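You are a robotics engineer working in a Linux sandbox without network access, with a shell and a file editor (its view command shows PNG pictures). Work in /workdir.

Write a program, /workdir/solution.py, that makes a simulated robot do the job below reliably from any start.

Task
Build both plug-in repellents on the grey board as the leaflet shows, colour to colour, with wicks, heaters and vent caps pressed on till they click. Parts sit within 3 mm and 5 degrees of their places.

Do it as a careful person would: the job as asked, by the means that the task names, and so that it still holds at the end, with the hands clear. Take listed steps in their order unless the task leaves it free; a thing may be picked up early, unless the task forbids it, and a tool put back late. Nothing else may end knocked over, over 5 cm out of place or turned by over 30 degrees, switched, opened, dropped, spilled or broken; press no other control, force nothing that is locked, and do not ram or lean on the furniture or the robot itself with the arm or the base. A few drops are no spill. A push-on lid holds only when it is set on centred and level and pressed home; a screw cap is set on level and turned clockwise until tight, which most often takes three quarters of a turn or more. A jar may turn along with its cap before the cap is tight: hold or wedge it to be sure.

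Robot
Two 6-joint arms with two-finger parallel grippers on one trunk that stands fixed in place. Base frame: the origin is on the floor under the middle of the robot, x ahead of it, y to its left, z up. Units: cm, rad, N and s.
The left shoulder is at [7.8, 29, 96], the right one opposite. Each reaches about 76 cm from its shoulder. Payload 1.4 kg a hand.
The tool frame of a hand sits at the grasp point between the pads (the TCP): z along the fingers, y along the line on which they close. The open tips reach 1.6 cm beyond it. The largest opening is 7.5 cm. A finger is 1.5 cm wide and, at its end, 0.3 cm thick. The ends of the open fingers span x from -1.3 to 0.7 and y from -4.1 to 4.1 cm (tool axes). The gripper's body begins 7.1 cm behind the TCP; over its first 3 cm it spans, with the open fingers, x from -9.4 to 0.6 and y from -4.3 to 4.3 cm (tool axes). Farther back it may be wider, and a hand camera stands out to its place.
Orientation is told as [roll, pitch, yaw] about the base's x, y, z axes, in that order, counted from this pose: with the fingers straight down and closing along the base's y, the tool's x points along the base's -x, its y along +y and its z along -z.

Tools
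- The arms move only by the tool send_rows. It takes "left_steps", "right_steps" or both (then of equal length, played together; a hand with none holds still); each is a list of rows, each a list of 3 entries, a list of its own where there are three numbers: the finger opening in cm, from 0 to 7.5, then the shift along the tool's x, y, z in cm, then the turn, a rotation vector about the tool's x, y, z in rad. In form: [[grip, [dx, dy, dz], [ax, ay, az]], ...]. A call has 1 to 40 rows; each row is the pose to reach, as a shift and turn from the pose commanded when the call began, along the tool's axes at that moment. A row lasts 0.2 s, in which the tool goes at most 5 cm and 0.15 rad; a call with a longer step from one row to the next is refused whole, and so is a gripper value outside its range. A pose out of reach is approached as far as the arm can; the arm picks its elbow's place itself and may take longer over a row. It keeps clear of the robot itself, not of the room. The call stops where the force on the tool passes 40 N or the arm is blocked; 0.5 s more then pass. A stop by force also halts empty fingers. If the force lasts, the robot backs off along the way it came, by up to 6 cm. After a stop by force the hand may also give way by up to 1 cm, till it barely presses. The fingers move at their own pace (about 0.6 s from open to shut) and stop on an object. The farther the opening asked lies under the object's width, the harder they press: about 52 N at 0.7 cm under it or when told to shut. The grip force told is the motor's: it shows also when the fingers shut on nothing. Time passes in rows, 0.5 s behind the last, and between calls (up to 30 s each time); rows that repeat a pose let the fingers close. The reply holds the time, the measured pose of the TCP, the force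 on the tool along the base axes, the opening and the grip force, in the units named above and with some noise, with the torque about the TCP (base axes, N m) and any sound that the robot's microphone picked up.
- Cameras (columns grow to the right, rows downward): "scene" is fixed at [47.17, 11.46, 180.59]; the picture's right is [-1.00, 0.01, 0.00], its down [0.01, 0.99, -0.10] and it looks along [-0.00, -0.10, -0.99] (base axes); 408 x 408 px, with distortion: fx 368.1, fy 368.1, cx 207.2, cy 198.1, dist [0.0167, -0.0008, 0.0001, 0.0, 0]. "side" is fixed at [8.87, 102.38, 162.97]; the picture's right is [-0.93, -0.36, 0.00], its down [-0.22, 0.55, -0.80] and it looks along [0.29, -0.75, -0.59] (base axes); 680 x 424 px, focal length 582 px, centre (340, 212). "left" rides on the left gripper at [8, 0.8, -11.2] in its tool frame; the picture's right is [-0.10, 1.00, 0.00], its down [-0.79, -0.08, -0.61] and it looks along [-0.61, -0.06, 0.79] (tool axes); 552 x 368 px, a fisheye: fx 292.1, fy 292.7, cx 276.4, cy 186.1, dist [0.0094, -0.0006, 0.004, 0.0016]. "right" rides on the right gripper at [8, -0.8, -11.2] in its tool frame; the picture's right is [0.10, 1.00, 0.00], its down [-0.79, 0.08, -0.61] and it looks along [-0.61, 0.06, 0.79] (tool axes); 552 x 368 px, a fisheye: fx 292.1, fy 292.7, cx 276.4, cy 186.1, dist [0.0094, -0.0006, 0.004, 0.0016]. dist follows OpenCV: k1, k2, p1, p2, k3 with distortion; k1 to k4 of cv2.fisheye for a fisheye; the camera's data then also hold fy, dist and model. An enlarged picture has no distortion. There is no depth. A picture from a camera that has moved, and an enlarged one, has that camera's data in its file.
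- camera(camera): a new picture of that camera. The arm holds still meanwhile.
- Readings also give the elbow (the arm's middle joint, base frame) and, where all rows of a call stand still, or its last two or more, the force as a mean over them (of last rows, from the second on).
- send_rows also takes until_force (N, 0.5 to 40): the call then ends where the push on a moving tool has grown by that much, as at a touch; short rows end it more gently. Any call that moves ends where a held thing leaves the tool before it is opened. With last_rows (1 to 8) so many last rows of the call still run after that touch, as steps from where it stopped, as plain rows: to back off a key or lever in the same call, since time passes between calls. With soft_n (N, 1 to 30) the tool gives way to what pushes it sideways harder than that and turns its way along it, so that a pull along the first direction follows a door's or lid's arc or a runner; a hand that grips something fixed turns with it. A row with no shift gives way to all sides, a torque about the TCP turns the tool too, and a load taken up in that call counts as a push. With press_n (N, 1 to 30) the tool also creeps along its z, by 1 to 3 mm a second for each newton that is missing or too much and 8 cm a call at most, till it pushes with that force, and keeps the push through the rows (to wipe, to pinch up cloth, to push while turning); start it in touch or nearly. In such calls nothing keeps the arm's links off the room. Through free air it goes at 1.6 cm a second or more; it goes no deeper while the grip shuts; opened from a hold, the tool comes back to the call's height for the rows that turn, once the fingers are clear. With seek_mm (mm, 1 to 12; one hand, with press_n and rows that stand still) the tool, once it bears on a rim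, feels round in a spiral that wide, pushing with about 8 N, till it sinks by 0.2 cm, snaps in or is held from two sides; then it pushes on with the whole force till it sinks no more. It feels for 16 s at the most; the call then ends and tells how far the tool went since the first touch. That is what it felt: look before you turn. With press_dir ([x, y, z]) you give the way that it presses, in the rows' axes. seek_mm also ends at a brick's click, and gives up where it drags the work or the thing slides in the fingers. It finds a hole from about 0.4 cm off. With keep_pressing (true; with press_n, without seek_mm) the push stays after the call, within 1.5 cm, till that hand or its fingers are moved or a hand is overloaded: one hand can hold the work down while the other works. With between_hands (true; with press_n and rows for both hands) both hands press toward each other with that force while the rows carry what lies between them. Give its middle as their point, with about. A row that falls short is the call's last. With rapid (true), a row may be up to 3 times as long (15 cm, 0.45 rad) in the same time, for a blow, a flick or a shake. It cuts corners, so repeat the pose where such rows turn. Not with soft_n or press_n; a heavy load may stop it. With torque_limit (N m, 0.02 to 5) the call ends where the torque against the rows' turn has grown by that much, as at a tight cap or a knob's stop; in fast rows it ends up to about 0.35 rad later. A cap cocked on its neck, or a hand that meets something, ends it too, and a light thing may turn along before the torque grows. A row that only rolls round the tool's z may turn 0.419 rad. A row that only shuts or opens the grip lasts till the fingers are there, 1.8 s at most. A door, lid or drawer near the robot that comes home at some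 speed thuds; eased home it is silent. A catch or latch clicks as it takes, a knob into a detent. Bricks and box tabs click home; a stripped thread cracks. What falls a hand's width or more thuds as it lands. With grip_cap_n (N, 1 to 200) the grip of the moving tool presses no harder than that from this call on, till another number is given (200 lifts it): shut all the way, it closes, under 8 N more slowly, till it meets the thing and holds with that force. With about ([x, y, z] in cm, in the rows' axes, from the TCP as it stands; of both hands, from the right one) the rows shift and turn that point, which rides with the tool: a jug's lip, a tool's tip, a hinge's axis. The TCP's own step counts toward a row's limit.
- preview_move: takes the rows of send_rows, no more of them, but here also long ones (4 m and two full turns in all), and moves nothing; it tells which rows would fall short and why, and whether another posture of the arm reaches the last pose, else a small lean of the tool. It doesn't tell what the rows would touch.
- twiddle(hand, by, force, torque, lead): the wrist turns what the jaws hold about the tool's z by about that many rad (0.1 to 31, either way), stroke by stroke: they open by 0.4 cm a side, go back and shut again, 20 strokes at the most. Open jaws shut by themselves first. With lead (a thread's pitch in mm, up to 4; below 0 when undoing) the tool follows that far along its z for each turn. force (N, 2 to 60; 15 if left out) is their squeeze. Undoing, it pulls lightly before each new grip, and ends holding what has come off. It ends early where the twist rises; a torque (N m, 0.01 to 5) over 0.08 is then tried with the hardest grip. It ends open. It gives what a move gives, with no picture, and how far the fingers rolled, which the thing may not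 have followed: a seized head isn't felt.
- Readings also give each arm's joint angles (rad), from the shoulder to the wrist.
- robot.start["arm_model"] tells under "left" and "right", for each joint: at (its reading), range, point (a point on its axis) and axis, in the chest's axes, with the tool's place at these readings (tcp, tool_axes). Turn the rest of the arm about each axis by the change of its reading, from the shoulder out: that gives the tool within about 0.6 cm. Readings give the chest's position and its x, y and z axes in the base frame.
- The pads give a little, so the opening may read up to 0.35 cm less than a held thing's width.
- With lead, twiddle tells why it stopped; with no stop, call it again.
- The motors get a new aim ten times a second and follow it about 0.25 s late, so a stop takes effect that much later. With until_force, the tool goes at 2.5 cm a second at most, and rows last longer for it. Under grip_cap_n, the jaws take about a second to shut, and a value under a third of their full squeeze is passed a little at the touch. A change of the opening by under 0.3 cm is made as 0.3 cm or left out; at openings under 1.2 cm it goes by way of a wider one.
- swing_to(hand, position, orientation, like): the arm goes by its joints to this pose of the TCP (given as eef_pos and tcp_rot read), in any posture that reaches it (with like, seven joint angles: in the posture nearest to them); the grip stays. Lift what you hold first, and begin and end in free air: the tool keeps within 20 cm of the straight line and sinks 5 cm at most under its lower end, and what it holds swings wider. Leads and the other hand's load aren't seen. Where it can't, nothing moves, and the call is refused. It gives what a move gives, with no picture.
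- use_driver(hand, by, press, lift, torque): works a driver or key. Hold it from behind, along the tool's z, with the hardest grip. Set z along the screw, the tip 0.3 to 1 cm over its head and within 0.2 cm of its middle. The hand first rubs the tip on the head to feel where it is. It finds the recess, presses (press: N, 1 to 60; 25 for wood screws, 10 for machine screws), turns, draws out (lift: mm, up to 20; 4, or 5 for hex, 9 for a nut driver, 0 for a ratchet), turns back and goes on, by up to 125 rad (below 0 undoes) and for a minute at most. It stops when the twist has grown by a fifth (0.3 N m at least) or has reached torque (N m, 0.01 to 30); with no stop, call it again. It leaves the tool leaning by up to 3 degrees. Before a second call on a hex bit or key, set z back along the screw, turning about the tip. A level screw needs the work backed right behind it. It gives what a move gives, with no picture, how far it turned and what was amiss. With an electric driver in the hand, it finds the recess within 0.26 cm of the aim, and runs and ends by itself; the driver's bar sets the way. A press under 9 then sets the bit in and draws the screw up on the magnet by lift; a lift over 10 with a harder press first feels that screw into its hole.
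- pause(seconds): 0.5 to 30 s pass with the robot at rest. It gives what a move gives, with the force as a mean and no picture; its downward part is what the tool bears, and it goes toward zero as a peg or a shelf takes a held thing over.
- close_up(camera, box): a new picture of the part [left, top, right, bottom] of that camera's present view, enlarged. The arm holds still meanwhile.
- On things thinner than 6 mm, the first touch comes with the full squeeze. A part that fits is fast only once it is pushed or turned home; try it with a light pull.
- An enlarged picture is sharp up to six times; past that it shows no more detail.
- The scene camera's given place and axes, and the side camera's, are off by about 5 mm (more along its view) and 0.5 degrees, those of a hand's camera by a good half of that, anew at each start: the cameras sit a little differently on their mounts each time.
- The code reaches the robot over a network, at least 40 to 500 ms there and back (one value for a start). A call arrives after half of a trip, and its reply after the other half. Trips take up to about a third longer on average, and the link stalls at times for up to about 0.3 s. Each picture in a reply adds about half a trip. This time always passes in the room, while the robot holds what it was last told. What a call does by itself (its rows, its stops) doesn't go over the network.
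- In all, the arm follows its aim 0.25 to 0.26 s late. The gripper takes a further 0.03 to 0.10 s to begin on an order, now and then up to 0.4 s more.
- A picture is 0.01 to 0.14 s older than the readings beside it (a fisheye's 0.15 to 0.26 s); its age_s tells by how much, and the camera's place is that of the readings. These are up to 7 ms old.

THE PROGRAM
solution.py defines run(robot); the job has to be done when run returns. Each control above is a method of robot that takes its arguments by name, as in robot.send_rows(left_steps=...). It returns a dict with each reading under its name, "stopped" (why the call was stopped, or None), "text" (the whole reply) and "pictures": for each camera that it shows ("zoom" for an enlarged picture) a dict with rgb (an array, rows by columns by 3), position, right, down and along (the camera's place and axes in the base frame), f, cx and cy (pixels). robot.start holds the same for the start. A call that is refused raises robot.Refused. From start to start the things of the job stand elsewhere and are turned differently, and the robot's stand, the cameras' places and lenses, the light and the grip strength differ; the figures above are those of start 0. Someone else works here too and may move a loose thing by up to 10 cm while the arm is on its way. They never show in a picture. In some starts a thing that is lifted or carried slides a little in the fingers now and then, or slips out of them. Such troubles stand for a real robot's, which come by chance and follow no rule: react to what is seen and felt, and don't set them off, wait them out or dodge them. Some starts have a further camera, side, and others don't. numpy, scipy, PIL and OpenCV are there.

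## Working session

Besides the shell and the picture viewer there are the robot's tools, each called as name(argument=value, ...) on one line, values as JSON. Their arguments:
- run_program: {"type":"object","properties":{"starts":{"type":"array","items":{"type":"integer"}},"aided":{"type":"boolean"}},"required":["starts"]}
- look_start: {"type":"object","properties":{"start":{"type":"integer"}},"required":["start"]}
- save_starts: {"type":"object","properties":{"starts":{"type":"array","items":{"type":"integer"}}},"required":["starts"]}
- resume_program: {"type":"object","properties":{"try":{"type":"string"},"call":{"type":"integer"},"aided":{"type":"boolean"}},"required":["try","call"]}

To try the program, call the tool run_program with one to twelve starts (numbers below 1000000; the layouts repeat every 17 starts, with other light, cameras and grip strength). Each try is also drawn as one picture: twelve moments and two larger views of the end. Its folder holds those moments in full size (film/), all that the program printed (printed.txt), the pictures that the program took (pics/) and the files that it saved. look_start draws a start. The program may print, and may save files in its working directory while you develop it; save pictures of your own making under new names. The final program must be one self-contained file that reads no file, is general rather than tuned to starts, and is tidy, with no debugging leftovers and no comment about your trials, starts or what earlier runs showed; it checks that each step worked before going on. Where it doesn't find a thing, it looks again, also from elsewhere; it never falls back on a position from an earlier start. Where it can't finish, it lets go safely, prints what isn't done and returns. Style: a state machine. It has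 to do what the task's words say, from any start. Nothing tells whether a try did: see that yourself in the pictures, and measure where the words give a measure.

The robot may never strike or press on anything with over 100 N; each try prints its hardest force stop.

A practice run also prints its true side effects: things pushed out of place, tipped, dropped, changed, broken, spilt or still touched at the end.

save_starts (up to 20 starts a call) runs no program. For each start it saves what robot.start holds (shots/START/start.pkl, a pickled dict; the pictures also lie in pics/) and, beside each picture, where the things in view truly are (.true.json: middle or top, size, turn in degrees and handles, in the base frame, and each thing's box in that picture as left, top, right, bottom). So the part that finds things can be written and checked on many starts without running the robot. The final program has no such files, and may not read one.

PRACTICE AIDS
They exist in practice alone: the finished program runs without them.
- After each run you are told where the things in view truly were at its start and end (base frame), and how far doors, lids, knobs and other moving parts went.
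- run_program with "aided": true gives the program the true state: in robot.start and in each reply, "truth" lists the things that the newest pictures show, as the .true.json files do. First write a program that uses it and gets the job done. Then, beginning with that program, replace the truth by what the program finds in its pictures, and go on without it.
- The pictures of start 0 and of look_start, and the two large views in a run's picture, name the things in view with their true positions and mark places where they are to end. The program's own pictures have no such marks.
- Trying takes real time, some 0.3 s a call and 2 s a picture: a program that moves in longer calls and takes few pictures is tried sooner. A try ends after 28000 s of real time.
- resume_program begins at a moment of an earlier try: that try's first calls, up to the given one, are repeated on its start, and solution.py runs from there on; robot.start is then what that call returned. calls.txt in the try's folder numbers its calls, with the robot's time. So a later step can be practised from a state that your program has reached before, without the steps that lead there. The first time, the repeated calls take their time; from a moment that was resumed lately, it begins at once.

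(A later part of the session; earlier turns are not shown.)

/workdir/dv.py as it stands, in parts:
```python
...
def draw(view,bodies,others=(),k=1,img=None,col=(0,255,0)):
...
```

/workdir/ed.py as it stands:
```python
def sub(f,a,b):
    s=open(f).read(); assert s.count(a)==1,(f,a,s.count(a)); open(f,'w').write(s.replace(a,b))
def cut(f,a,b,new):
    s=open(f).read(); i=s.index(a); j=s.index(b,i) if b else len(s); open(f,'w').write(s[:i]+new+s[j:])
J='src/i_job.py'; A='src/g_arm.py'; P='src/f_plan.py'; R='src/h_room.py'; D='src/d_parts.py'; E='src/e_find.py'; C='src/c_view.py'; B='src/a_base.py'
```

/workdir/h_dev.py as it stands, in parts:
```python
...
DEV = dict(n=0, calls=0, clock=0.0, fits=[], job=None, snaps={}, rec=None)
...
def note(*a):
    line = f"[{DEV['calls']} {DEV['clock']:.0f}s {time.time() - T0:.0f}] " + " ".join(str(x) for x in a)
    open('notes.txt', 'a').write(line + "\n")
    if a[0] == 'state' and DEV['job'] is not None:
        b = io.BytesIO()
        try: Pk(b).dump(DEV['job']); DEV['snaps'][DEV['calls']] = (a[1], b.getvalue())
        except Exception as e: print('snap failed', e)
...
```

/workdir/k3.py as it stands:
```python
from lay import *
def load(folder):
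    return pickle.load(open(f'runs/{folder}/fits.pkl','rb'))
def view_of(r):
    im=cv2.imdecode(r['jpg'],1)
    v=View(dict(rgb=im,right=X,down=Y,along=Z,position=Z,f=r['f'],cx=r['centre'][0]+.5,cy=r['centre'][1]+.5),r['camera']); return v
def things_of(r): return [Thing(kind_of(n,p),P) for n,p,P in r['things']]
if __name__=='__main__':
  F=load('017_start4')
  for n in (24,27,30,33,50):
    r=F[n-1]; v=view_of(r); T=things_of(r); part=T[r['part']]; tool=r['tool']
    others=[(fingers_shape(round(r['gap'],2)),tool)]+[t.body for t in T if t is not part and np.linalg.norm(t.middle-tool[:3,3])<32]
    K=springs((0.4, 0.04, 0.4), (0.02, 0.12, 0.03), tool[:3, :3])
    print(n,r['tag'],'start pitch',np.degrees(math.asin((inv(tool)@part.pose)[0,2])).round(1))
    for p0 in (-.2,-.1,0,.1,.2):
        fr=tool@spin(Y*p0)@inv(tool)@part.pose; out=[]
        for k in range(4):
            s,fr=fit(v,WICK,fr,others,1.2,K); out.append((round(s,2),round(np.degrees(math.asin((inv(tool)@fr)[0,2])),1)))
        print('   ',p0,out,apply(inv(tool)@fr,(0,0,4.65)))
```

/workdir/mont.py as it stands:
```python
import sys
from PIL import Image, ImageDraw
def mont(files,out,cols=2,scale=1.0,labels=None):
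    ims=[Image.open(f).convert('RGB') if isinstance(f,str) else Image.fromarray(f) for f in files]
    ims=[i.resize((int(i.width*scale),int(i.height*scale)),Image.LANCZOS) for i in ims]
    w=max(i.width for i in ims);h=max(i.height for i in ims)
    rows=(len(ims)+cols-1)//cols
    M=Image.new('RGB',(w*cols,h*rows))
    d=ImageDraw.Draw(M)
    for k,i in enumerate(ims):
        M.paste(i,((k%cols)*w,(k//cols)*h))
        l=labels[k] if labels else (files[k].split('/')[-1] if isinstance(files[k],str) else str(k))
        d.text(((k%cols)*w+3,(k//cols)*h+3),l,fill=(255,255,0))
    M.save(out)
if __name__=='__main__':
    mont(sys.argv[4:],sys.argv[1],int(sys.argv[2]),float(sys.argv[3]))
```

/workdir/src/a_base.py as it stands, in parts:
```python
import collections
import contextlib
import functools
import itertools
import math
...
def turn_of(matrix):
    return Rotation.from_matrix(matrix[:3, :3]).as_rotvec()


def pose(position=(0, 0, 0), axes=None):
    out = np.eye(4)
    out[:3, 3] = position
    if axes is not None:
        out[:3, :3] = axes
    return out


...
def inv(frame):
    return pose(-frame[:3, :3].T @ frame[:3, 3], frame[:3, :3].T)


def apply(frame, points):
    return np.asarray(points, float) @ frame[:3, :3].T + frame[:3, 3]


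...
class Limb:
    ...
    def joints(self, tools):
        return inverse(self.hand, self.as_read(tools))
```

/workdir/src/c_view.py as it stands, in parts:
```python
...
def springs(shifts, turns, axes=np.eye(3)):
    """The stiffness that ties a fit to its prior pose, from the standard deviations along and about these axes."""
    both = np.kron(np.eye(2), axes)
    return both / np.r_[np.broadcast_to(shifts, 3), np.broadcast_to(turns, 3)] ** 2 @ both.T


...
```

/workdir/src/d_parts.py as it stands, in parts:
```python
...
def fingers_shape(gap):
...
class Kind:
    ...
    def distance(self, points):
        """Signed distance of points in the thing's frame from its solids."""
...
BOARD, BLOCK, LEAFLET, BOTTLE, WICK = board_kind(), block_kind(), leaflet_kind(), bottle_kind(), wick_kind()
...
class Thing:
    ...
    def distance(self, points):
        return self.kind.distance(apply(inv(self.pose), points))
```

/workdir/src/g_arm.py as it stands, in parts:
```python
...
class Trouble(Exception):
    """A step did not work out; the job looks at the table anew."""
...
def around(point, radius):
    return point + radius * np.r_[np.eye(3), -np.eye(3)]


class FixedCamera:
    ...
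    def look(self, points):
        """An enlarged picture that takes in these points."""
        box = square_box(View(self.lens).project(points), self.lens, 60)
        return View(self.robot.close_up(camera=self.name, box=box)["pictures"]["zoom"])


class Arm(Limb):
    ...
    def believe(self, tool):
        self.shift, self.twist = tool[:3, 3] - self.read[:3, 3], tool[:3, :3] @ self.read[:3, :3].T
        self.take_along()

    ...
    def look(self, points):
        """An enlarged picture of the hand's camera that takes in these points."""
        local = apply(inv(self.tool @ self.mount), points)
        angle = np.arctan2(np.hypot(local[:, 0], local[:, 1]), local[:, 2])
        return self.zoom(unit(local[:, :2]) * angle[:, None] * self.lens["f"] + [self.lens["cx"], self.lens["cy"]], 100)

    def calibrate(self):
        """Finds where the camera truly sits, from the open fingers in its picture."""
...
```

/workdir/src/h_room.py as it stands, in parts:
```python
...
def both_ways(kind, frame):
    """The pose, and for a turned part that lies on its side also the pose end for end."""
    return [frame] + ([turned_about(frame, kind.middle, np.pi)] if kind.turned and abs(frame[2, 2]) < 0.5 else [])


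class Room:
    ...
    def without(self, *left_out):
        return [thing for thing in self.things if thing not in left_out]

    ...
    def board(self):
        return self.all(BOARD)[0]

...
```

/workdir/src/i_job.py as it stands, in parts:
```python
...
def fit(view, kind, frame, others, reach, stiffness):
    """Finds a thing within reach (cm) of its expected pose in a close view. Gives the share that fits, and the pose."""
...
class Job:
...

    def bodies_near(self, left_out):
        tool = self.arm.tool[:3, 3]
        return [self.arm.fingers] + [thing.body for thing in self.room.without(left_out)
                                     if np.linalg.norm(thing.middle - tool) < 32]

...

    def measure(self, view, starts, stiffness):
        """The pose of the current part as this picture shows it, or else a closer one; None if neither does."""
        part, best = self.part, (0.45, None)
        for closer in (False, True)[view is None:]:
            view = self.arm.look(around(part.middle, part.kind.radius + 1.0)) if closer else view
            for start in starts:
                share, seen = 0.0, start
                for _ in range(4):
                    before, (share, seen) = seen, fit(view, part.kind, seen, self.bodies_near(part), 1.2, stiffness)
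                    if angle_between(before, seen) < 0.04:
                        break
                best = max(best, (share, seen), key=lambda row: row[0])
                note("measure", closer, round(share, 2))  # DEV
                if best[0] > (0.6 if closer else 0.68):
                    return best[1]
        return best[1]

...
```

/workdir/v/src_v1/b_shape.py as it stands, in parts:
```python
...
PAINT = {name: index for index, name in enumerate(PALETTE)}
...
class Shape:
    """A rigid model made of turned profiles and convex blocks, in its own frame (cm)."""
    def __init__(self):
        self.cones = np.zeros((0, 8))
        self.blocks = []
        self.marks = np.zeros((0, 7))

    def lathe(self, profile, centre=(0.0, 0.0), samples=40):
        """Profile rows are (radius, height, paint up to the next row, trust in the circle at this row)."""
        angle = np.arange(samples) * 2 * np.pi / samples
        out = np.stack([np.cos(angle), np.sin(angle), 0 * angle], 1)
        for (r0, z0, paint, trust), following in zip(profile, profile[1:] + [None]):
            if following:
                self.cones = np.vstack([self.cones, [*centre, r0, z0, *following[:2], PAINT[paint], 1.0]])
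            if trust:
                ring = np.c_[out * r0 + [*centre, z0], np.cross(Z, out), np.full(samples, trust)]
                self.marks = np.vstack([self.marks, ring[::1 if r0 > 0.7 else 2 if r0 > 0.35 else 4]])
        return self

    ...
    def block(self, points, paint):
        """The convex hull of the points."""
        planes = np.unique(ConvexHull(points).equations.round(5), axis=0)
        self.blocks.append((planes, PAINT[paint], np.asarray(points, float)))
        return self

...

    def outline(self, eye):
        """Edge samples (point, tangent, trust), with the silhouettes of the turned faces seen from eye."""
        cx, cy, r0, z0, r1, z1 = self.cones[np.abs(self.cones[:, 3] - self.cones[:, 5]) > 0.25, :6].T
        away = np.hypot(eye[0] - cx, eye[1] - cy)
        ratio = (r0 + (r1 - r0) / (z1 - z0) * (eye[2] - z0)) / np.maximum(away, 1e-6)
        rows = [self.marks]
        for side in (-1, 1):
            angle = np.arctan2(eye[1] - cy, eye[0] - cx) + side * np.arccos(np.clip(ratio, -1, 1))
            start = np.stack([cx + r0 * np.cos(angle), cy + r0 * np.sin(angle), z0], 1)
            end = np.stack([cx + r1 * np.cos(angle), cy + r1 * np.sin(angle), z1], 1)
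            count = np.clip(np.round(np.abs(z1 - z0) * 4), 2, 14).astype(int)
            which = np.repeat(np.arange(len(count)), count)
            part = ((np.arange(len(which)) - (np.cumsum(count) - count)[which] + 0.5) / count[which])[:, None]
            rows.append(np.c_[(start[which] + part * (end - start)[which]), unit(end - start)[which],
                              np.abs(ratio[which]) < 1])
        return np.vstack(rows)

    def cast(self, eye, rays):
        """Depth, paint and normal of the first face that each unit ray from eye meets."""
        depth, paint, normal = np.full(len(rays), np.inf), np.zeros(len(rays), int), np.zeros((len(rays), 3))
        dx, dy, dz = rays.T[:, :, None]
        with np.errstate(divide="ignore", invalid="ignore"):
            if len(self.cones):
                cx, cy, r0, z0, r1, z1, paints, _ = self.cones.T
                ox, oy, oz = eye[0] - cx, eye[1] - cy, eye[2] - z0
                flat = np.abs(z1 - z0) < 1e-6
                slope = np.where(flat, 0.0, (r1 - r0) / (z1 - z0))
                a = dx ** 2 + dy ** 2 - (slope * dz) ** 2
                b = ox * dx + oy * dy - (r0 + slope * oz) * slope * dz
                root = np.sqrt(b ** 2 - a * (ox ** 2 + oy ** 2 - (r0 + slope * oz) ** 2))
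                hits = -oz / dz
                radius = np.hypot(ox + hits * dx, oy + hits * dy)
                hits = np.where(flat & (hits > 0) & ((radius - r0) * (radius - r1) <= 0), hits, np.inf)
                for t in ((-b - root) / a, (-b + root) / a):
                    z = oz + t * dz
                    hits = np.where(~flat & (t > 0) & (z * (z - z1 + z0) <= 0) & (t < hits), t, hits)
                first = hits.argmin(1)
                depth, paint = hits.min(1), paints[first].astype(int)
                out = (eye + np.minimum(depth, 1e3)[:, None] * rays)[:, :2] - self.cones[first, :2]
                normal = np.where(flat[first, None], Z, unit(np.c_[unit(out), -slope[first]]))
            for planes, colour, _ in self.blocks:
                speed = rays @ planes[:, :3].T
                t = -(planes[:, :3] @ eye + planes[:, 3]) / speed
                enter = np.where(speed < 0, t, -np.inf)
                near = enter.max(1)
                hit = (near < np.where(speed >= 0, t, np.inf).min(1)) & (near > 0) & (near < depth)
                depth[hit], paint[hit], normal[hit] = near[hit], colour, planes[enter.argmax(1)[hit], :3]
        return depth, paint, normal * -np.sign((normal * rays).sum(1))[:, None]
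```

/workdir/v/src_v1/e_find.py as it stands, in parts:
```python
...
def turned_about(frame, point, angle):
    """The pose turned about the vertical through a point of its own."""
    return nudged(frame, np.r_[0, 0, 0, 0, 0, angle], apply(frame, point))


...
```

run_program(starts=[20,22])

```text
start 20: the program ran to its end; ended at 489 s after 285 calls; force stops 0; side effects: none; picture: runs/020_start20/film.png
truly, at the start (base frame, cm): repellent board middle [52.3, 3.8, 77.2], turned 88.0 degrees; refill bottle middle [44.5, 33.4, 76.7], turned 55.0 degrees; refill bottle middle [54.1, -22.6, 76.7], turned -98.0 degrees; wick plug middle [39.3, 21.3, 75.1], turned -19.0 degrees; orange heater middle [56.2, 24.0, 79.7], turned -90.0 degrees; orange vent cap middle [54.3, 33.7, 74.8], turned -64.0 degrees; wick plug middle [40.8, 9.5, 75.1], turned 117.0 degrees; blue heater middle [56.2, -14.0, 79.7], turned -90.0 degrees; blue vent cap middle [47.1, -29.6, 74.8], turned 7.0 degrees; parts block middle [53.0, -14.0, 76.3], turned -90.0 degrees; parts block middle [53.0, 24.0, 76.3], turned -90.0 degrees
truly, at the end (base frame, cm): repellent board middle [52.3, 3.8, 77.2], turned 88.0 degrees; refill bottle middle [54.5, 9.2, 77.9], turned 43.0 degrees; refill bottle middle [54.0, -1.6, 77.9], turned -108.0 degrees; wick plug middle [54.0, -1.6, 79.4], turned -165.0 degrees; orange heater middle [51.9, -1.7, 81.4], turned 88.0 degrees; orange vent cap middle [54.1, -1.8, 84.3], turned -89.0 degrees; wick plug middle [54.5, 9.2, 79.4], turned 135.0 degrees; blue heater middle [52.3, 9.3, 81.4], turned 88.0 degrees; blue vent cap middle [54.5, 9.2, 84.3], turned 67.0 degrees
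truly, parts that move: pink gift box lid flap turns from 90 (shut) to 0 (open) degrees: 0 at the start, 0 to 0 on the way, 0 at the end; pink gift box lid turns from 90 (shut) to 0 (open) degrees: 0 at the start, 0 to 0 on the way, 0 at the end; pink gift box right lid wing turns from 90 (shut) to 0 (open) degrees: 0 at the start, 0 to 0 on the way, 0 at the end; pink gift box left lid wing turns from 90 (shut) to 0 (open) degrees: 0 at the start, 0 to 0 on the way, 0 at the end; pink gift box back wall turns from 90 (shut) to 0 (open) degrees: -0 at the start, -0 to -0 on the way, -0 at the end; pink gift box left back ear turns from 90 (shut) to 0 (open) degrees: 0 at the start, 0 to 0 on the way, 0 at the end
Trouble: the cap is not where it was
Trouble: the board is not where it was
Both repellents are built.

start 22: the program ran to its end; ended at 364 s after 222 calls; force stops 0; side effects: none; picture: runs/020_start22/film.png
truly, at the start (base frame, cm): repellent board middle [46.2, 6.2, 77.2], turned -79.0 degrees; refill bottle middle [56.3, 37.8, 76.7], turned 167.0 degrees; refill bottle middle [67.1, -29.2, 76.7], turned -174.0 degrees; wick plug middle [65.4, 31.8, 75.1], turned -67.0 degrees; orange heater middle [47.1, 24.0, 79.7], turned -84.0 degrees; orange vent cap middle [46.9, 35.7, 74.8], turned 160.0 degrees; wick plug middle [41.5, -20.0, 75.1], turned -12.0 degrees; blue heater middle [52.9, -13.0, 79.7], turned -91.0 degrees; blue vent cap middle [51.1, -26.1, 74.8], turned 20.0 degrees; parts block middle [49.7, -12.9, 76.3], turned -91.0 degrees; parts block middle [43.9, 23.6, 76.3], turned -84.0 degrees
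truly, at the end (base frame, cm): repellent board middle [46.2, 6.2, 77.2], turned -79.0 degrees; refill bottle middle [43.2, 11.2, 77.9], turned -176.0 degrees; refill bottle middle [45.5, 0.4, 77.9], turned -156.0 degrees; wick plug middle [43.2, 11.2, 79.4], turned 148.0 degrees; orange heater middle [45.5, 11.6, 81.4], turned -79.0 degrees; orange vent cap middle [43.3, 11.2, 84.3], turned 124.0 degrees; wick plug middle [45.5, 0.4, 79.4], turned 150.0 degrees; blue heater middle [47.5, 0.8, 81.4], turned -79.0 degrees; blue vent cap middle [45.4, 0.4, 84.3], turned 56.0 degrees
truly, parts that move: pink gift box lid flap turns from 90 (shut) to 0 (open) degrees: 0 at the start, 0 to 0 on the way, 0 at the end; pink gift box right lid wing turns from 90 (shut) to 0 (open) degrees: 0 at the start, 0 to 0 on the way, 0 at the end; pink gift box lid turns from 90 (shut) to 0 (open) degrees: 0 at the start, 0 to 0 on the way, 0 at the end; pink gift box right back ear turns from 90 (shut) to 0 (open) degrees: 0 at the start, 0 to 0 on the way, 0 at the end; pink gift box left lid wing turns from 90 (shut) to 0 (open) degrees: 0 at the start, 0 to 0 on the way, 0 at the end
Both repellents are built.
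```

```bash
cd /workdir; cat > nt.sh <<'EOF'
#!/bin/sh
# condensed notes of a run
grep -v -E "  arm |confirm|check |measure False 0\.[789]|state (carry|fetch|choose|glance|insert|verify|press)|mount 0\.[6-9]" runs/$1/notes.txt | sed -E 's/ +/ /g; s/\[ /[/g; s/ \]/]/g' | cut -c1-${2:-130}
EOF
chmod +x nt.sh; ./nt.sh 020_start20
```

```text
[0 0s 0] state survey
[14 9s 111] choose ('bottle', 'blue') [43.37 32.7 76.7] [1.0, 0.6, 0.4, 3.0] ('left', 3.5, True)
[16 31s 134] mount 0.57 [0.15 -0.24 -0.12]
[17 31s 136] sight bottle [0.89] [1.21 0.81 0.32] [2.23 -2.34 0.04]
[19 34s 148] down None [-0.06 -0.01 0.02] [0.1 0.3 0.4]
[20 36s 158] gripped 3.4 30.8 [0.13 0.03 0.06]
[23 40s 195] sight board [0.94] [0.05 -0.78 0.19] [-0.93 -0.1 -0.89]
[23 40s 195] held [-0.29 0.01 0.11] [-0.14 0.16 0.09]
[23 40s 195] align [0.77 -0.22 6.6] 0.81
[25 43s 217] sight board [0.91] [-0.05 -0.21 0.02] [-0.17 -0.01 -0.15]
[25 43s 217] held [-0.04 0.01 0.05] [-0.08 0.02 0.06]
[25 43s 217] align [0.4 -0.28 2.09] 0.49
[27 44s 231] sight board [0.91] [-0.08 -0.04 -0.06] [-0.02 0.02 -0.1]
[27 44s 231] held [0. 0. 0.] [-0. 0.14 0.]
[27 44s 231] align [0.15 -0.08 1.78] 0.17
[28 46s 249] lowered False [-0.01 -0.1 0.06] [-0.6 0.9 4.5]
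[32 50s 272] sight board [0.92] [0.04 0.01 0.13] [0.05 -0.21 0.05]
[32 50s 272] seated [0.02 -0. 0.1] [0.78 -1.05 0.] 0.11
[33 50s 276] choose ('bottle', 'orange') [53.46 -22.93 76.7] [0.6] ('right', 3.5, True)
[37 63s 336] sight bottle [0.86] [1.21 0.62 1.09] [0.43 -6.39 0.01]
[39 64s 345] sight bottle [0.75] [-0.15 0.2 0.37] [-0.03 -0.82 0.02]
[41 67s 356] down None [-0. -0.07 -0.09] [-0.8 0.2 0.6]
[42 69s 366] gripped 3.36 32.3 [0.04 -0.13 0.15]
[45 73s 406] sight board [0.91] [-0.17 1.08 0.21] [1.79 2.63 0.76]
[45 73s 406] held [-0.28 0.01 0.3] [0.08 1.26 -0.12]
[45 73s 406] align [-1.04 -0.08 6.85] 1.04
[47 76s 430] sight board [0.89] [-0.03 0.18 -0.05] [0.15 0.08 0.14]
[47 76s 430] held [-0.04 0. 0.02] [0.04 -0.59 -0.05]
[47 76s 430] align [-0.32 -0.33 1.87] 0.46
[49 78s 445] sight board [0.89] [-0.07 0.08 0.07] [0.06 -0.07 0.11]
[49 78s 445] held [-0.01 -0. 0.01] [0.03 -0.1 -0.03]
[49 78s 445] align [-0.17 0.01 1.63] 0.17
[50 80s 460] lowered False [0.13 0.08 0.01] [-0.9 -1.7 -0.7]
[53 82s 473] sight board [0.9] [0.07 -0.07 0.16] [-0.03 -0.12 -0.06]
[53 82s 473] seated [0.03 0.04 0.04] [-0.76 -0.7 0.] 0.15
[54 82s 479] choose ('wick', 'orange') [38.37 20.69 75.15] [3.9, 6.3, 6.3, 6.3] ('left', 2.3, True)
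[57 99s 531] sight wick [0.87, 0.52] [0.01 0.81 -0.01] [0.27 0.76 1.32]
[59 102s 542] down None [-0.04 -0.06 -0.] [-0.4 -0.4 0.3]
[60 104s 550] gripped 2.2 26.0 [-0.07 -0.09 0.01]
[63 111s 596] sight board [0.85] [-0.69 -1.28 0.51] [-1.02 -0.7 -0.02]
[64 111s 601] held [0.11 -0. 0.1] [-0.02 0.18 -0.05]
[64 111s 602] support 0.68 [0.01 0.06 0.]
[64 111s 602] align [1.07 -0.75 5.72] 1.31
[66 113s 618] sight board [0.87] [0. 0.01 0.04] [-0.14 -0.12 0.01]
[67 113s 623] held [0. -0. -0.01] [0.02 -0.02 0.03]
[67 113s 623] support 0.61 [0.03 0. 0.]
[67 113s 623] align [0.04 0.09 5.27] 0.1
[68 117s 648] lowered False [0.01 -0.01 0.87] [-1.6 0.7 0.4]
[71 120s 663] sight board [0.89] [0.01 0.03 0.11] [0.03 -0.01 0.06]
[71 120s 663] seated [-0.02 0.02 -0.03] [0.01 -0.21 -0.] 0.03
[73 125s 690] sight board [0.84] [0.53 0.35 -0.74] [0.2 0.09 0.7]
[73 125s 690] seated [-0.05 -0.02 0.05] [0.13 -0.02 0.] 0.05
[76 131s 719] touch [0.43 -0.35 0.26] [-0.55 0.54 5.78]
[77 133s 732] HEARD snap
[77 133s 732] push 19 [-0.22 -0.07 18.57] [52.9 -1.8 82.48] True
[78 134s 742] eased [0.15 -0.11 0.1] [-3.3 2.5 2.8]
[80 136s 751] sight board [0.92] [-0.01 -0.05 0.11] [0.11 -0.08 -0.14]
[80 136s 751] seated [-0. -0.01 -0.04] [0.04 0.12 0.] 0.01
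[81 136s 756] choose ('wick', 'blue') [39.98 8.94 75.15] [6.3] ('left', 2.3, False)
[83 141s 777] sight wick [0.84, 0.63] [0.14 0.35 -0.34] [0.15 0.07 -0.36]
[85 145s 792] down None [-0. -0.04 0.02] [0.2 0.4 -0.1]
[86 147s 803] gripped 2.2 32.3 [-0.05 -0.03 0.04]
[88 153s 846] state set_down
[89 153s 850] measure True 0.62
[89 153s 850] held [-0.08 -0.01 -0.] [-0.11 1.11 -0.2]
[91 157s 882] set down [-0.08 0. 0.36] [-0.11 -0.07 0.71]
[93 160s 896] choose ('wick', 'blue') [36.93 29.5 75.15] [1.2] ('left', 2.3, True)
[95 163s 914] sight wick [0.89, 0.7] [-1.38 0.35 -1.11] [0.6 -0.31 0.91]
[97 164s 924] sight wick [0.9] [-0.02 0.01 -0.11] [-0.35 0.19 -0.06]
[99 167s 935] down None [0.02 -0.06 -0.05] [0. -0.8 0.8]
[100 169s 946] gripped 2.2 26.6 [0.03 -0.05 0.1]
[103 176s 1002] sight board [0.77] [1.34 -0.57 1.49] [-0.6 -0.04 1.13]
[104 176s 1011] held [0.01 -0.01 0.03] [0.04 -1.17 -0.17]
[104 176s 1012] support 0.95 [-0.09 0.01 -0.]
[104 176s 1012] align [0.52 1.29 5.] 1.47
[106 179s 1031] sight board [0.78] [-0.01 -0.05 0.04] [0.01 0.41 -0.02]
[107 179s 1038] held [0.03 0. -0.04] [-0. 0.22 0.]
[107 179s 1038] support 0.97 [0.02 0. 0.]
[107 179s 1038] align [-0.03 -0.11 5.23] 0.12
[108 182s 1063] lowered False [0.05 0.02 1.04] [0.6 0.8 0.7]
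[111 185s 1079] sight board [0.79] [0.02 0.03 0.06] [-0.04 0.01 0.03]
[111 185s 1079] seated [-0.14 -0.29 0.61] [-0.09 -5.44 0.] 0.35
[113 190s 1098] sight board [0.83] [-0.12 0.3 -0.85] [0.93 0.1 -1.95]
[113 190s 1098] seated [-0.14 -0.33 0.7] [-0.28 -6.2 -0.] 0.41
[117 198s 1145] touch [0.01 -0.05 0.16] [2.12 -0.42 3.85]
[118 200s 1159] HEARD snap
[118 200s 1159] push 19 [-1.06 0.72 17.32] [53.52 9.08 82.6] True
[119 201s 1170] eased [-0.01 -0.12 0.07] [-2.2 1.2 1.6]
[121 203s 1180] sight board [0.85] [-0.06 -0.12 0.09] [0. -0.11 -0.17]
[121 203s 1180] seated [-0.05 -0.15 0.01] [-0.42 -0.24 0.] 0.16
[122 203s 1186] choose ('heater', 'orange') [55.18 23.5 79.7] [6.2, 7.0] ('left', 3.6, False)
[124 209s 1209] sight heater [0.86] [0.36 0.64 0.08] [0.74 0.26 0.98]
[126 212s 1221] down None [-0.03 -0.03 -0.18] [-1.8 0.4 0.1]
[127 213s 1231] gripped 3.56 26.2 [-0.01 0.01 0.3]
[129 219s 1272] state set_down
[130 219s 1275] sight block [0.98] [-0.33 -0.52 -0.25] [-0.17 0.25 -0.73]
[131 219s 1278] measure True 0.91
[131 219s 1278] held [0.09 -0.03 -0.16] [-0.19 -2.8 -0.47]
[133 224s 1310] set down [0.03 0.04 0.44] [-0.44 0.17 -0.26]
[135 226s 1323] choose ('heater', 'orange') [49.99 22.04 79.7] [1.4, 7.3] ('left', 3.6, True)
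[137 233s 1356] sight heater [0.92] [0.02 0.32 -0.24] [0.24 -0.24 -0.64]
[139 236s 1369] down None [0.02 0.03 0.03] [-0.8 0.8 0.1]
[140 238s 1378] gripped 3.56 26.5 [0.03 0.01 0.23]
[143 243s 1420] sight board [0.9] [-0.08 -0.64 0.23] [-1.61 -0.85 0.55]
[143 243s 1420] held [-0.1 0.01 -0.26] [-0.06 0.73 -0.32]
[143 243s 1420] align [0.58 -0.09 4.68] 0.62
[143 243s 1420] state replan
[144 247s 1450] state set_down
[145 247s 1453] sight block [1.0] [0.31 1.07 -0.37] [1.21 0.41 0.85]
[146 247s 1457] measure True 0.73
[146 247s 1457] held [0.01 -0. -0.] [0.08 -0.12 0.05]
[148 252s 1490] set down [-0.05 0.1 -0.11] [-0.33 -0.17 -0.21]
[150 254s 1504] choose ('heater', 'orange') [44.97 24.49 79.7] [0.7, 7.3] ('left', 3.6, True)
[152 257s 1516] sight heater [0.95] [-0.01 0.07 -0.01] [0.52 0.59 -0.07]
[154 260s 1528] down None [-0.05 0.03 0.01] [-0.1 -0.4 1.9]
[155 261s 1537] gripped 3.56 25.3 [0.01 0.09 0.05]
[158 265s 1572] sight board [0.88] [-0.26 -1.05 0.35] [-1.66 -0.98 0.14]
[158 265s 1572] held [-0.02 -0.03 -0.04] [0.33 0.08 0.64]
[158 265s 1572] align [0.67 -0.4 4.21] 0.92
[160 267s 1589] sight board [0.92] [-0.06 -0.14 0.02] [-0.07 -0.05 -0.12]
[160 267s 1589] held [0.01 0. -0.01] [0.07 0.28 0.02]
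[160 267s 1589] align [0.24 0.04 2.62] 0.26
[161 270s 1613] lowered True [0.09 -0.03 0.16] [-2.6 1.1 -0.6]
[165 275s 1642] sight board [0.89] [-0.06 0.12 -0.25] [0.15 0.24 -0.]
[165 275s 1642] seated [-0.01 -0.03 -0.01] [2.68 -0.69 -0.19] 0.22
[167 280s 1669] touch [0.02 0.06 0.32] [-0.29 0.16 4.86]
[168 281s 1685] HEARD snap
[168 281s 1685] push 19 [-0.01 0.08 18.22] [48.68 -1.86 84.49] True
[169 283s 1698] eased [-0.07 0. 0.23] [-2.8 0.8 1.2]
[171 284s 1710] sight board [0.88] [0.03 -0.14 0.05] [-0.03 -0.11 0.03]
[171 284s 1710] seated [-0.04 -0.02 0.01] [0.25 0.23 -0.53] 0.06
[172 284s 1714] choose ('heater', 'blue') [55.55 -14.34 79.7] [6.9] ('right', 5.0, False)
[175 298s 1772] sight heater [0.86] [-0.45 -0.92 0.29] [-1.24 -0.04 -0.6]
[177 301s 1783] down None [-0.02 0.04 0.01] [0.3 -0.5 0.5]
[178 303s 1792] gripped 4.84 26.0 [0.07 -0.15 0.08]
[180 308s 1826] state set_down
[181 308s 1828] sight block [0.89] [0.12 1.75 0.97] [3.73 -0.09 -1.07]
[182 308s 1832] measure True 0.67
[182 308s 1832] held [-0.14 0.01 0.04] [-0.07 0.57 -0.29]
[184 313s 1863] set down [0.12 0.39 0.18] [-0.88 -1.32 1.87]
[186 316s 1871] choose ('heater', 'blue') [45.77 25.44 79.7] [0.7] ('left', 3.6, True)
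[189 329s 1913] sight heater [0.88] [0.36 0.58 -0.64] [1.21 1.35 0.6]
[191 332s 1924] down None [0.04 -0.03 0.01] [0.1 0.9 -0.2]
[192 334s 1932] gripped 3.56 26.8 [0.05 0.02 -0.03]
[195 339s 1975] sight board [0.91] [-0.16 -0.31 0.48] [-0.49 -1.27 -0.52]
[195 339s 1975] held [-0.17 -0.01 -0.09] [-0.1 0.25 0.09]
[195 339s 1975] align [0.24 -0.49 4.32] 0.63
[197 342s 1992] sight board [0.93] [-0.05 0.07 -0.09] [-0.04 0.05 -0.05]
[197 342s 1993] held [-0.01 0.01 0.01] [-0.22 0.04 0.03]
[197 342s 1993] align [0.08 0.13 2.68] 0.18
[198 344s 2012] lowered False [0.09 -0.06 0.16] [2.2 0.4 4.6]
[202 348s 2033] sight board [0.91] [-0.03 -0.06 0.07] [-0.12 0.07 0.06]
[202 348s 2033] seated [-0.01 -0.06 -0.06] [2.75 0.82 -0.12] 0.25
[204 352s 2060] touch [0.11 0.06 0.29] [0.37 -0.19 5.94]
[205 354s 2076] push 19 [-0.79 0.86 16.45] [49.56 8.97 84.55] False
[206 356s 2088] HEARD snap
[206 356s 2088] push 29 [0.86 -0.55 27.48] [49.15 9.08 84.12] True
[207 358s 2099] eased [0.06 0.05 0.21] [0.8 -0.8 6.4]
[209 359s 2108] sight board [0.88] [0.05 0.1 0.05] [0.07 -0.06 0.12]
[209 359s 2108] seated [0.01 -0.04 -0.01] [0.13 -0.02 -0.16] 0.06
[210 359s 2111] choose ('cap', 'orange') [53.2 33.1 74.85] [0.9, 1.3] ('left', 4.2, True)
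[212 363s 2121] sight cap [0.86] [0.22 0.57 -0.25] [0.99 1.37 0.02]
[214 366s 2130] down None [-0.03 -0.07 -0.03] [-3. -0.4 2.8]
[215 368s 2137] gripped 4.12 26.1 [-0.04 0.01 0.02]
[218 372s 2165] sight board [0.73] [-0.3 -1.08 0.42] [-1.3 -1.37 1.12]
[218 372s 2165] held [-0.06 0.01 -0.17] [-0.02 0.09 0.02]
[218 372s 2165] align [0.84 -0.61 3.41] 1.04
[220 375s 2180] sight board [0.86] [-0.06 -0.15 0.04] [-0.34 -0.08 -0.17]
[220 375s 2180] held [0.01 0. -0.03] [-0.03 0.05 0.04]
[220 375s 2180] align [0.26 0.04 1.17] 0.26
[222 377s 2191] sight board [0.91] [-0.02 -0.06 0.03] [-0.07 -0.01 -0.05]
[222 377s 2192] held [-0. 0. 0.01] [0.01 0.03 -0.01]
[222 377s 2192] align [0.15 -0.05 1.06] 0.16
[223 379s 2205] lowered False [-0.01 -0.1 0.16] [0.1 0.8 5.2]
[227 383s 2224] sight board [0.8] [-0.11 0.2 -0.25] [-0.09 0.36 -0.22]
[227 383s 2225] seated [-0.02 -0.02 0.18] [-0.02 0.06 0.] 0.03
[229 387s 2246] touch [0.02 -0.03 0.37] [0.38 -0.47 5.19]
[230 389s 2258] HEARD snap
[230 389s 2258] push 19 [-2.2 1.49 15.67] [52.86 -1.9 86.58] True
[231 390s 2267] eased [0.17 -0.09 0.3] [-2.1 1.3 -0.1]
[233 392s 2275] sight board [0.81] [0.12 -0.02 0.14] [0.13 -0.33 0.06]
[233 392s 2275] seated [-0.03 -0.02 0.04] [-0.06 0.06 -0.] 0.04
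[234 392s 2279] choose ('cap', 'blue') [46.61 -29.99 74.85] [1.3] ('right', 4.2, True)
[237 404s 2321] sight cap [0.93] [0.23 -2.51 -1.06] [-5.8 -0.36 -0.07]
[237 404s 2321] TROUBLE the cap is not where it was
[237 404s 2321] state recover
[238 406s 2325] state survey
[241 411s 2343] choose ('cap', 'blue') [46.62 -29.98 74.85] [1.3] ('right', 4.2, True)
[243 417s 2362] sight cap [0.91] [0.15 -2.67 -1.16] [-5.73 -0.39 -0.08]
[245 419s 2368] sight cap [0.89] [0.1 -0.07 0.05] [-0.46 -0.02 -0.]
[247 421s 2377] down None [0. -0.09 -0.06] [0. -0.3 0.6]
[248 423s 2384] gripped 4.08 32.3 [0.01 -0.06 0.07]
[251 428s 2416] sight board [0.37] [-0.15 1.06 1.96] [3.15 -1.42 0.7]
[251 428s 2416] TROUBLE the board is not where it was
[251 428s 2416] state recover
[253 434s 2448] state set_down
[254 434s 2451] measure True 0.79
[254 434s 2451] held [-0.01 -0.01 -0.09] [-0.09 0.35 0.31]
[256 438s 2482] set down [0.18 0.19 0.41] [-1.18 -1.52 4.35]
[258 441s 2495] state survey
[262 447s 2525] choose ('cap', 'blue') [37.54 -0.03 74.85] [0.7] ('left', 4.2, True)
[264 455s 2552] sight cap [0.79] [0.18 0.16 -0.23] [-0.32 0.09 0.01]
[266 458s 2563] down None [-0.09 0.03 -0.05] [-0.2 0.3 0.4]
[267 460s 2572] gripped 4.12 26.2 [0.09 -0.02 0.06]
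[270 464s 2599] sight board [0.85] [-0.01 0.09 0.01] [0.88 0.09 -0.22]
[270 464s 2599] held [-0.12 -0. -0.16] [0.16 -0.2 -0.18]
[270 464s 2599] align [0.03 -0.1 3.91] 0.11
[272 466s 2613] sight board [0.88] [0.02 0.01 -0.04] [0.11 -0.06 0.02]
[272 466s 2614] held [0. 0. -0.01] [-0.02 0.06 0.01]
[272 466s 2614] align [-0. 0.16 1.39] 0.16
[273 469s 2631] lowered True [-0.04 -0.11 0.21] [-0.6 2.1 -0.2]
[277 473s 2650] sight board [0.72] [-0.3 0.17 -0.27] [0.11 0.39 -0.23]
[277 473s 2651] seated [-0.03 -0.02 0.14] [0.07 0.08 -0.] 0.04
[279 478s 2671] touch [0.1 -0.06 0.32] [-0.63 0.33 5.1]
[280 480s 2683] HEARD snap
[280 480s 2683] push 19 [-0.02 0.76 19.45] [53.46 8.84 86.67] True
[281 481s 2695] eased [0.08 -0.08 0.25] [0.5 -0.4 7.]
[283 483s 2703] sight board [0.84] [0.19 -0.16 0.19] [-0.09 -0.32 -0.12]
[283 483s 2703] seated [-0. -0.02 0.] [0.03 0.05 0.] 0.02
[284 483s 2706] state finish
```

```bash
cd /workdir && for d in runs/009* runs/013* runs/019* runs/020*; do echo $d $(stat -c '%y' $d/solution.py | cut -c12-19) $(ls -tr --time-style=full-iso -l $d/pics | sed -n '2p;$p' | awk '{print substr($7,1,8)}') $(stat -c '%y' $d/film.png | cut -c12-19) $(tail -1 $d/calls.txt); done; tail -2 runs/020_start22/notes.txt; nproc; uptime; python3 mont.py /tmp/m.png 3 1 runs/020_start20/fit251*.jpg runs/020_start20/fit218*board.jpg runs/020_start20/fit277*board.jpg
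```

```text
runs/009_start102 00:34:16 00:00:00 00:00:00 00:00:00 14 27.3 s close_up
runs/009_start103 00:33:42 00:00:00 00:00:00 00:00:00 14 26.2 s close_up
runs/009_start104 00:33:42 00:00:00 00:00:00 00:00:00 14 22.1 s close_up
runs/009_start109 00:34:16 00:00:00 00:00:00 00:00:00 14 20.2 s close_up
runs/009_start110 00:33:41 00:00:00 00:00:00 00:00:00 14 27.8 s close_up
runs/009_start112 00:33:42 00:00:00 00:00:00 00:00:00 14 20.7 s close_up
runs/013_start1 02:04:07 00:00:00 00:00:00 00:00:00 21 47.8 s send_rows
runs/013_start18 02:04:07 00:00:00 00:00:00 00:00:00 22 49.2 s send_rows
runs/013_start35 02:04:06 00:00:00 00:00:00 00:00:00 21 45.8 s send_rows
runs/013_start52 02:04:06 00:00:00 00:00:00 00:00:00 21 44.8 s send_rows
runs/019_start17 03:45:00 00:00:00 00:00:00 00:00:00 268 427.2 s send_rows
runs/019_start25 03:44:59 00:00:00 00:00:00 00:00:00 288 572.3 s send_rows
runs/020_start20 04:29:29 00:00:00 00:00:00 00:00:00 285 489.2 s send_rows
runs/020_start22 04:29:30 00:00:00 00:00:00 00:00:00 222 364.0 s send_rows
[221 358s 2220] state choose
[221 358s 2220] state finish
2
 05:16:27 up  6:27,  0 users,  load average: 0.46, 0.12, 0.03
```

View /tmp/m.png

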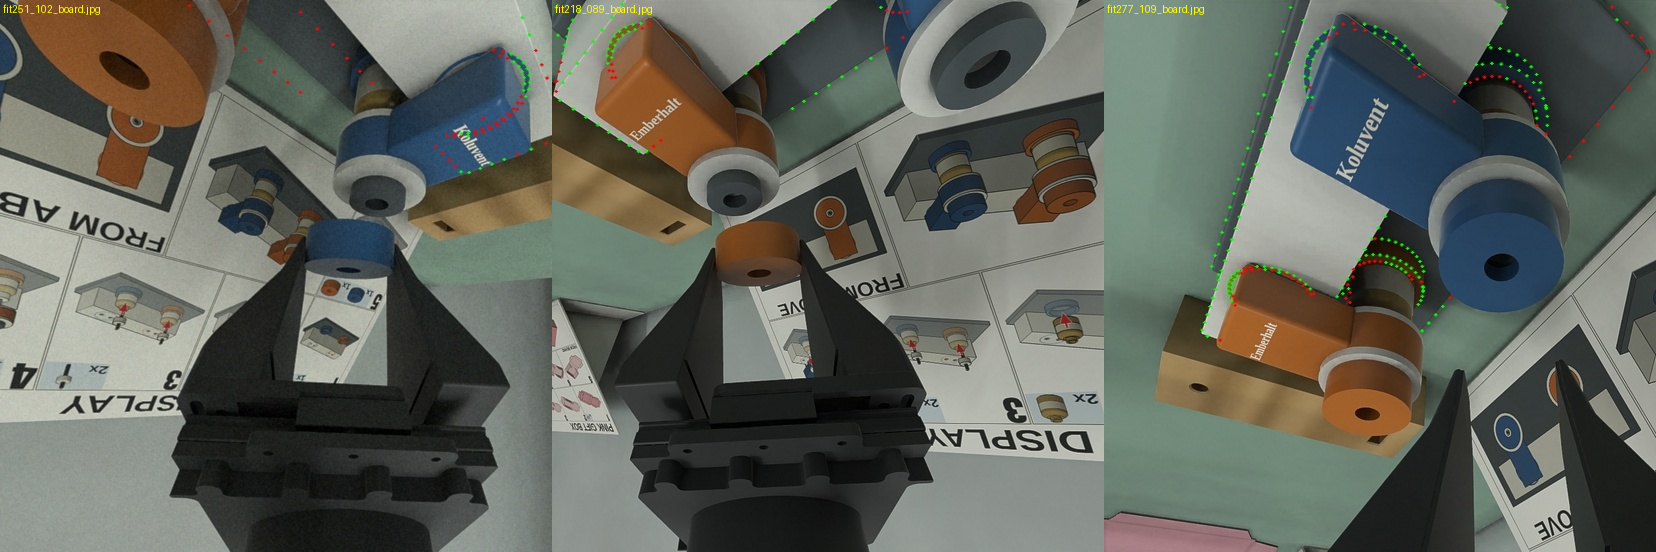

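```bash
cd /workdir && python3 - <<'EOF'
from ed import *
sub('src/b_shape.py','''    def outline(self, eye):''','''    def joined(self, other, shift):
        """This shape together with another one, which is moved by shift."""
        both, (x, y, z) = Shape(), shift
        both.cones = np.vstack([self.cones, other.cones + [x, y, 0, z, 0, z, 0]])
        both.marks = np.vstack([self.marks, other.marks + [x, y, z, 0, 0, 0, 0]])
        both.blocks = self.blocks + [(planes - np.outer(planes[:, :3] @ shift, [0, 0, 0, 1]), paint)
                                     for planes, paint in other.blocks]
        return both

    def outline(self, eye):''')
sub('src/b_shape.py','np.zeros((0, 8))','np.zeros((0, 7))')
sub('src/b_shape.py','PAINT[paint], 1.0]])','PAINT[paint]]])')
sub('src/b_shape.py','z1, paints, _ = self.cones.T','z1, paints = self.cones.T')
sub('src/b_shape.py','(planes, PAINT[paint], np.asarray(points, float))','(planes, PAINT[paint])')
sub('src/b_shape.py','for planes, colour, _ in','for planes, colour in')
cut(J,'    def bodies_near','    def measure','''    def bodies_near(self, *left_out):
        tool = self.arm.tool[:3, 3]
        return [self.arm.fingers] + [thing.body for thing in self.room.without(*left_out)
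                                     if np.linalg.norm(thing.middle - tool) < 32]

    def sight(self, thing, reach):
        """Corrects the arm's place by a thing that it sees. Gives the picture, which also takes in the current part.

        The heaters and caps that are home have no play, so they count as part of the board."""
        arm, kind = self.arm, copy.copy(thing.kind)
        fixed = [part for (name, _), part in self.built.items() if thing is self.room.board and name in ("heater", "cap")]
        for part in fixed:
            kind.shape = kind.shape.joined(part.kind.shape, (inv(thing.pose) @ part.pose)[:3, 3])
        if arm.mount_share < 0.6 and arm.opening > 2.5 and not arm.part:
            arm.calibrate()
        view = arm.look(np.vstack([thing.points, around(thing.middle, kind.radius * 0.6 + reach), self.part.points]))
        fits = [fit(view, kind, frame, self.bodies_near(thing, *fixed), reach, springs(1.5, 0.06))
                for frame in both_ways(kind, thing.pose)[:2 if reach > 2 else 1]]
        share, seen = max(fits, key=lambda row: row[0])
        offset = apply(seen, kind.middle) - thing.middle
        note("sight", kind.name, [round(row[0], 2) for row in fits], offset, np.degrees(turn_of(seen @ inv(thing.pose))))  # DEV
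        if share < 0.45 or share > fits[0][0] + 0.1 or (np.linalg.norm(offset) > 3.0 and not thing.doubted):
            thing.handled = thing.doubted = True
            raise Trouble(f"the {kind.name} is not where it was")
        if thing is not self.room.board:
            thing.pose = turned_about(thing.pose, kind.middle, turn_of(fits[0][1] @ inv(thing.pose))[2])
        arm.believe(thing.pose @ inv(fits[0][1]) @ arm.tool)
        note("  arm", arm.hand, arm.shift, np.degrees(turn_of(arm.twist)), "q", arm.joints(arm.tool)[0])  # DEV
        view.camera = arm.tool @ arm.mount
        return view

''')
sub(B,'import contextlib\n','import contextlib\nimport copy\n')
EOF
cat > k18.py <<'EOF'
from k3 import *
ims=[]
for fo in ('020_start20','020_start22'):
  for r in load(fo):
    T=things_of(r)
    if r['tag']!='board' or T[r['part']].kind.name!='cap': continue
    v=view_of(r); part=T[r['part']]; tool=r['tool']; board=[t for t in T if t.kind is BOARD][0]
    fixed=[t for t in T if t.kind.name in('heater','cap') and t is not part and t.pose[2,3]>80 and board.distance(t.points).min()<3.5]
    kind=copy.copy(BOARD)
    for p in fixed: kind.shape=kind.shape.joined(p.kind.shape,(inv(board.pose)@p.pose)[:3,3])
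    others=[(fingers_shape(round(r['gap'],2)),tool)]+[t.body for t in T if t is not board and t not in fixed and np.linalg.norm(t.middle-tool[:3,3])<32]
    t0=time.time(); s,fr=fit(v,kind,board.pose,others,3.0,springs(1.5,0.06))
    print(fo,r['n'],len(fixed),round(s,2),f'{time.time()-t0:.1f}s',(apply(fr,BOARD.middle)-board.middle).round(2),'vs old at part',(apply(fr@inv(board.pose),part.middle)-apply(r['frame']@inv(board.pose),part.middle)).round(2))
    if r['n'] in (102,89): ims.append(draw(v,[(kind.shape,fr)],others))
mont(ims,'/tmp/m.png',3)
EOF
python3 k18.py
```

```text
020_start20 89 2 0.87 0.2s [-0.29 -1.09  0.44] vs old at part [-0.02  0.06  0.06]
020_start20 91 2 0.87 0.2s [-0.05 -0.16  0.06] vs old at part [-0.01  0.02  0.05]
020_start20 93 2 0.87 0.2s [-0.02 -0.07  0.06] vs old at part [-0.01  0.01  0.04]
020_start20 95 2 0.86 0.2s [-0.11  0.2  -0.21] vs old at part [-0.    0.01  0.05]
020_start20 97 2 0.85 0.1s [ 0.12 -0.03  0.18] vs old at part [-0.    0.01  0.05]
020_start20 102 3 0.8 0.7s [-0.03  2.37  0.47] vs old at part [ 0.58  1.04 -1.46]
020_start20 105 3 0.84 0.3s [-0.02  0.09  0.05] vs old at part [0.   0.02 0.03]
020_start20 107 3 0.84 0.3s [ 0.01  0.02 -0.01] vs old at part [-0.    0.02  0.03]
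020_start20 109 3 0.82 0.3s [-0.3   0.18 -0.23] vs old at part [0.   0.02 0.04]
020_start20 111 3 0.83 0.3s [ 0.19 -0.15  0.23] vs old at part [0.01 0.02 0.03]
020_start22 166 2 0.82 0.6s [ 0.2  -0.35  0.22] vs old at part [ 0.06 -0.03  0.05]
020_start22 168 2 0.83 0.3s [ 0.06 -0.06  0.08] vs old at part [ 0.03 -0.02  0.03]
020_start22 170 2 0.85 0.3s [ 0.1  -0.11 -0.01] vs old at part [ 0.03 -0.01  0.05]
020_start22 172 2 0.86 0.3s [-0.09  0.14  0.07] vs old at part [ 0.03 -0.    0.05]
020_start22 175 3 0.79 1.1s [-0.2  -0.7   0.46] vs old at part [0.04 0.04 0.07]
020_start22 177 3 0.82 1.0s [ 0.07  0.13 -0.14] vs old at part [0.02 0.01 0.06]
020_start22 179 3 0.82 0.3s [0.17 0.07 0.34] vs old at part [0.  0.  0.1]
020_start22 181 3 0.83 0.3s [-0.12 -0.04  0.24] vs old at part [0.   0.01 0.09]
```

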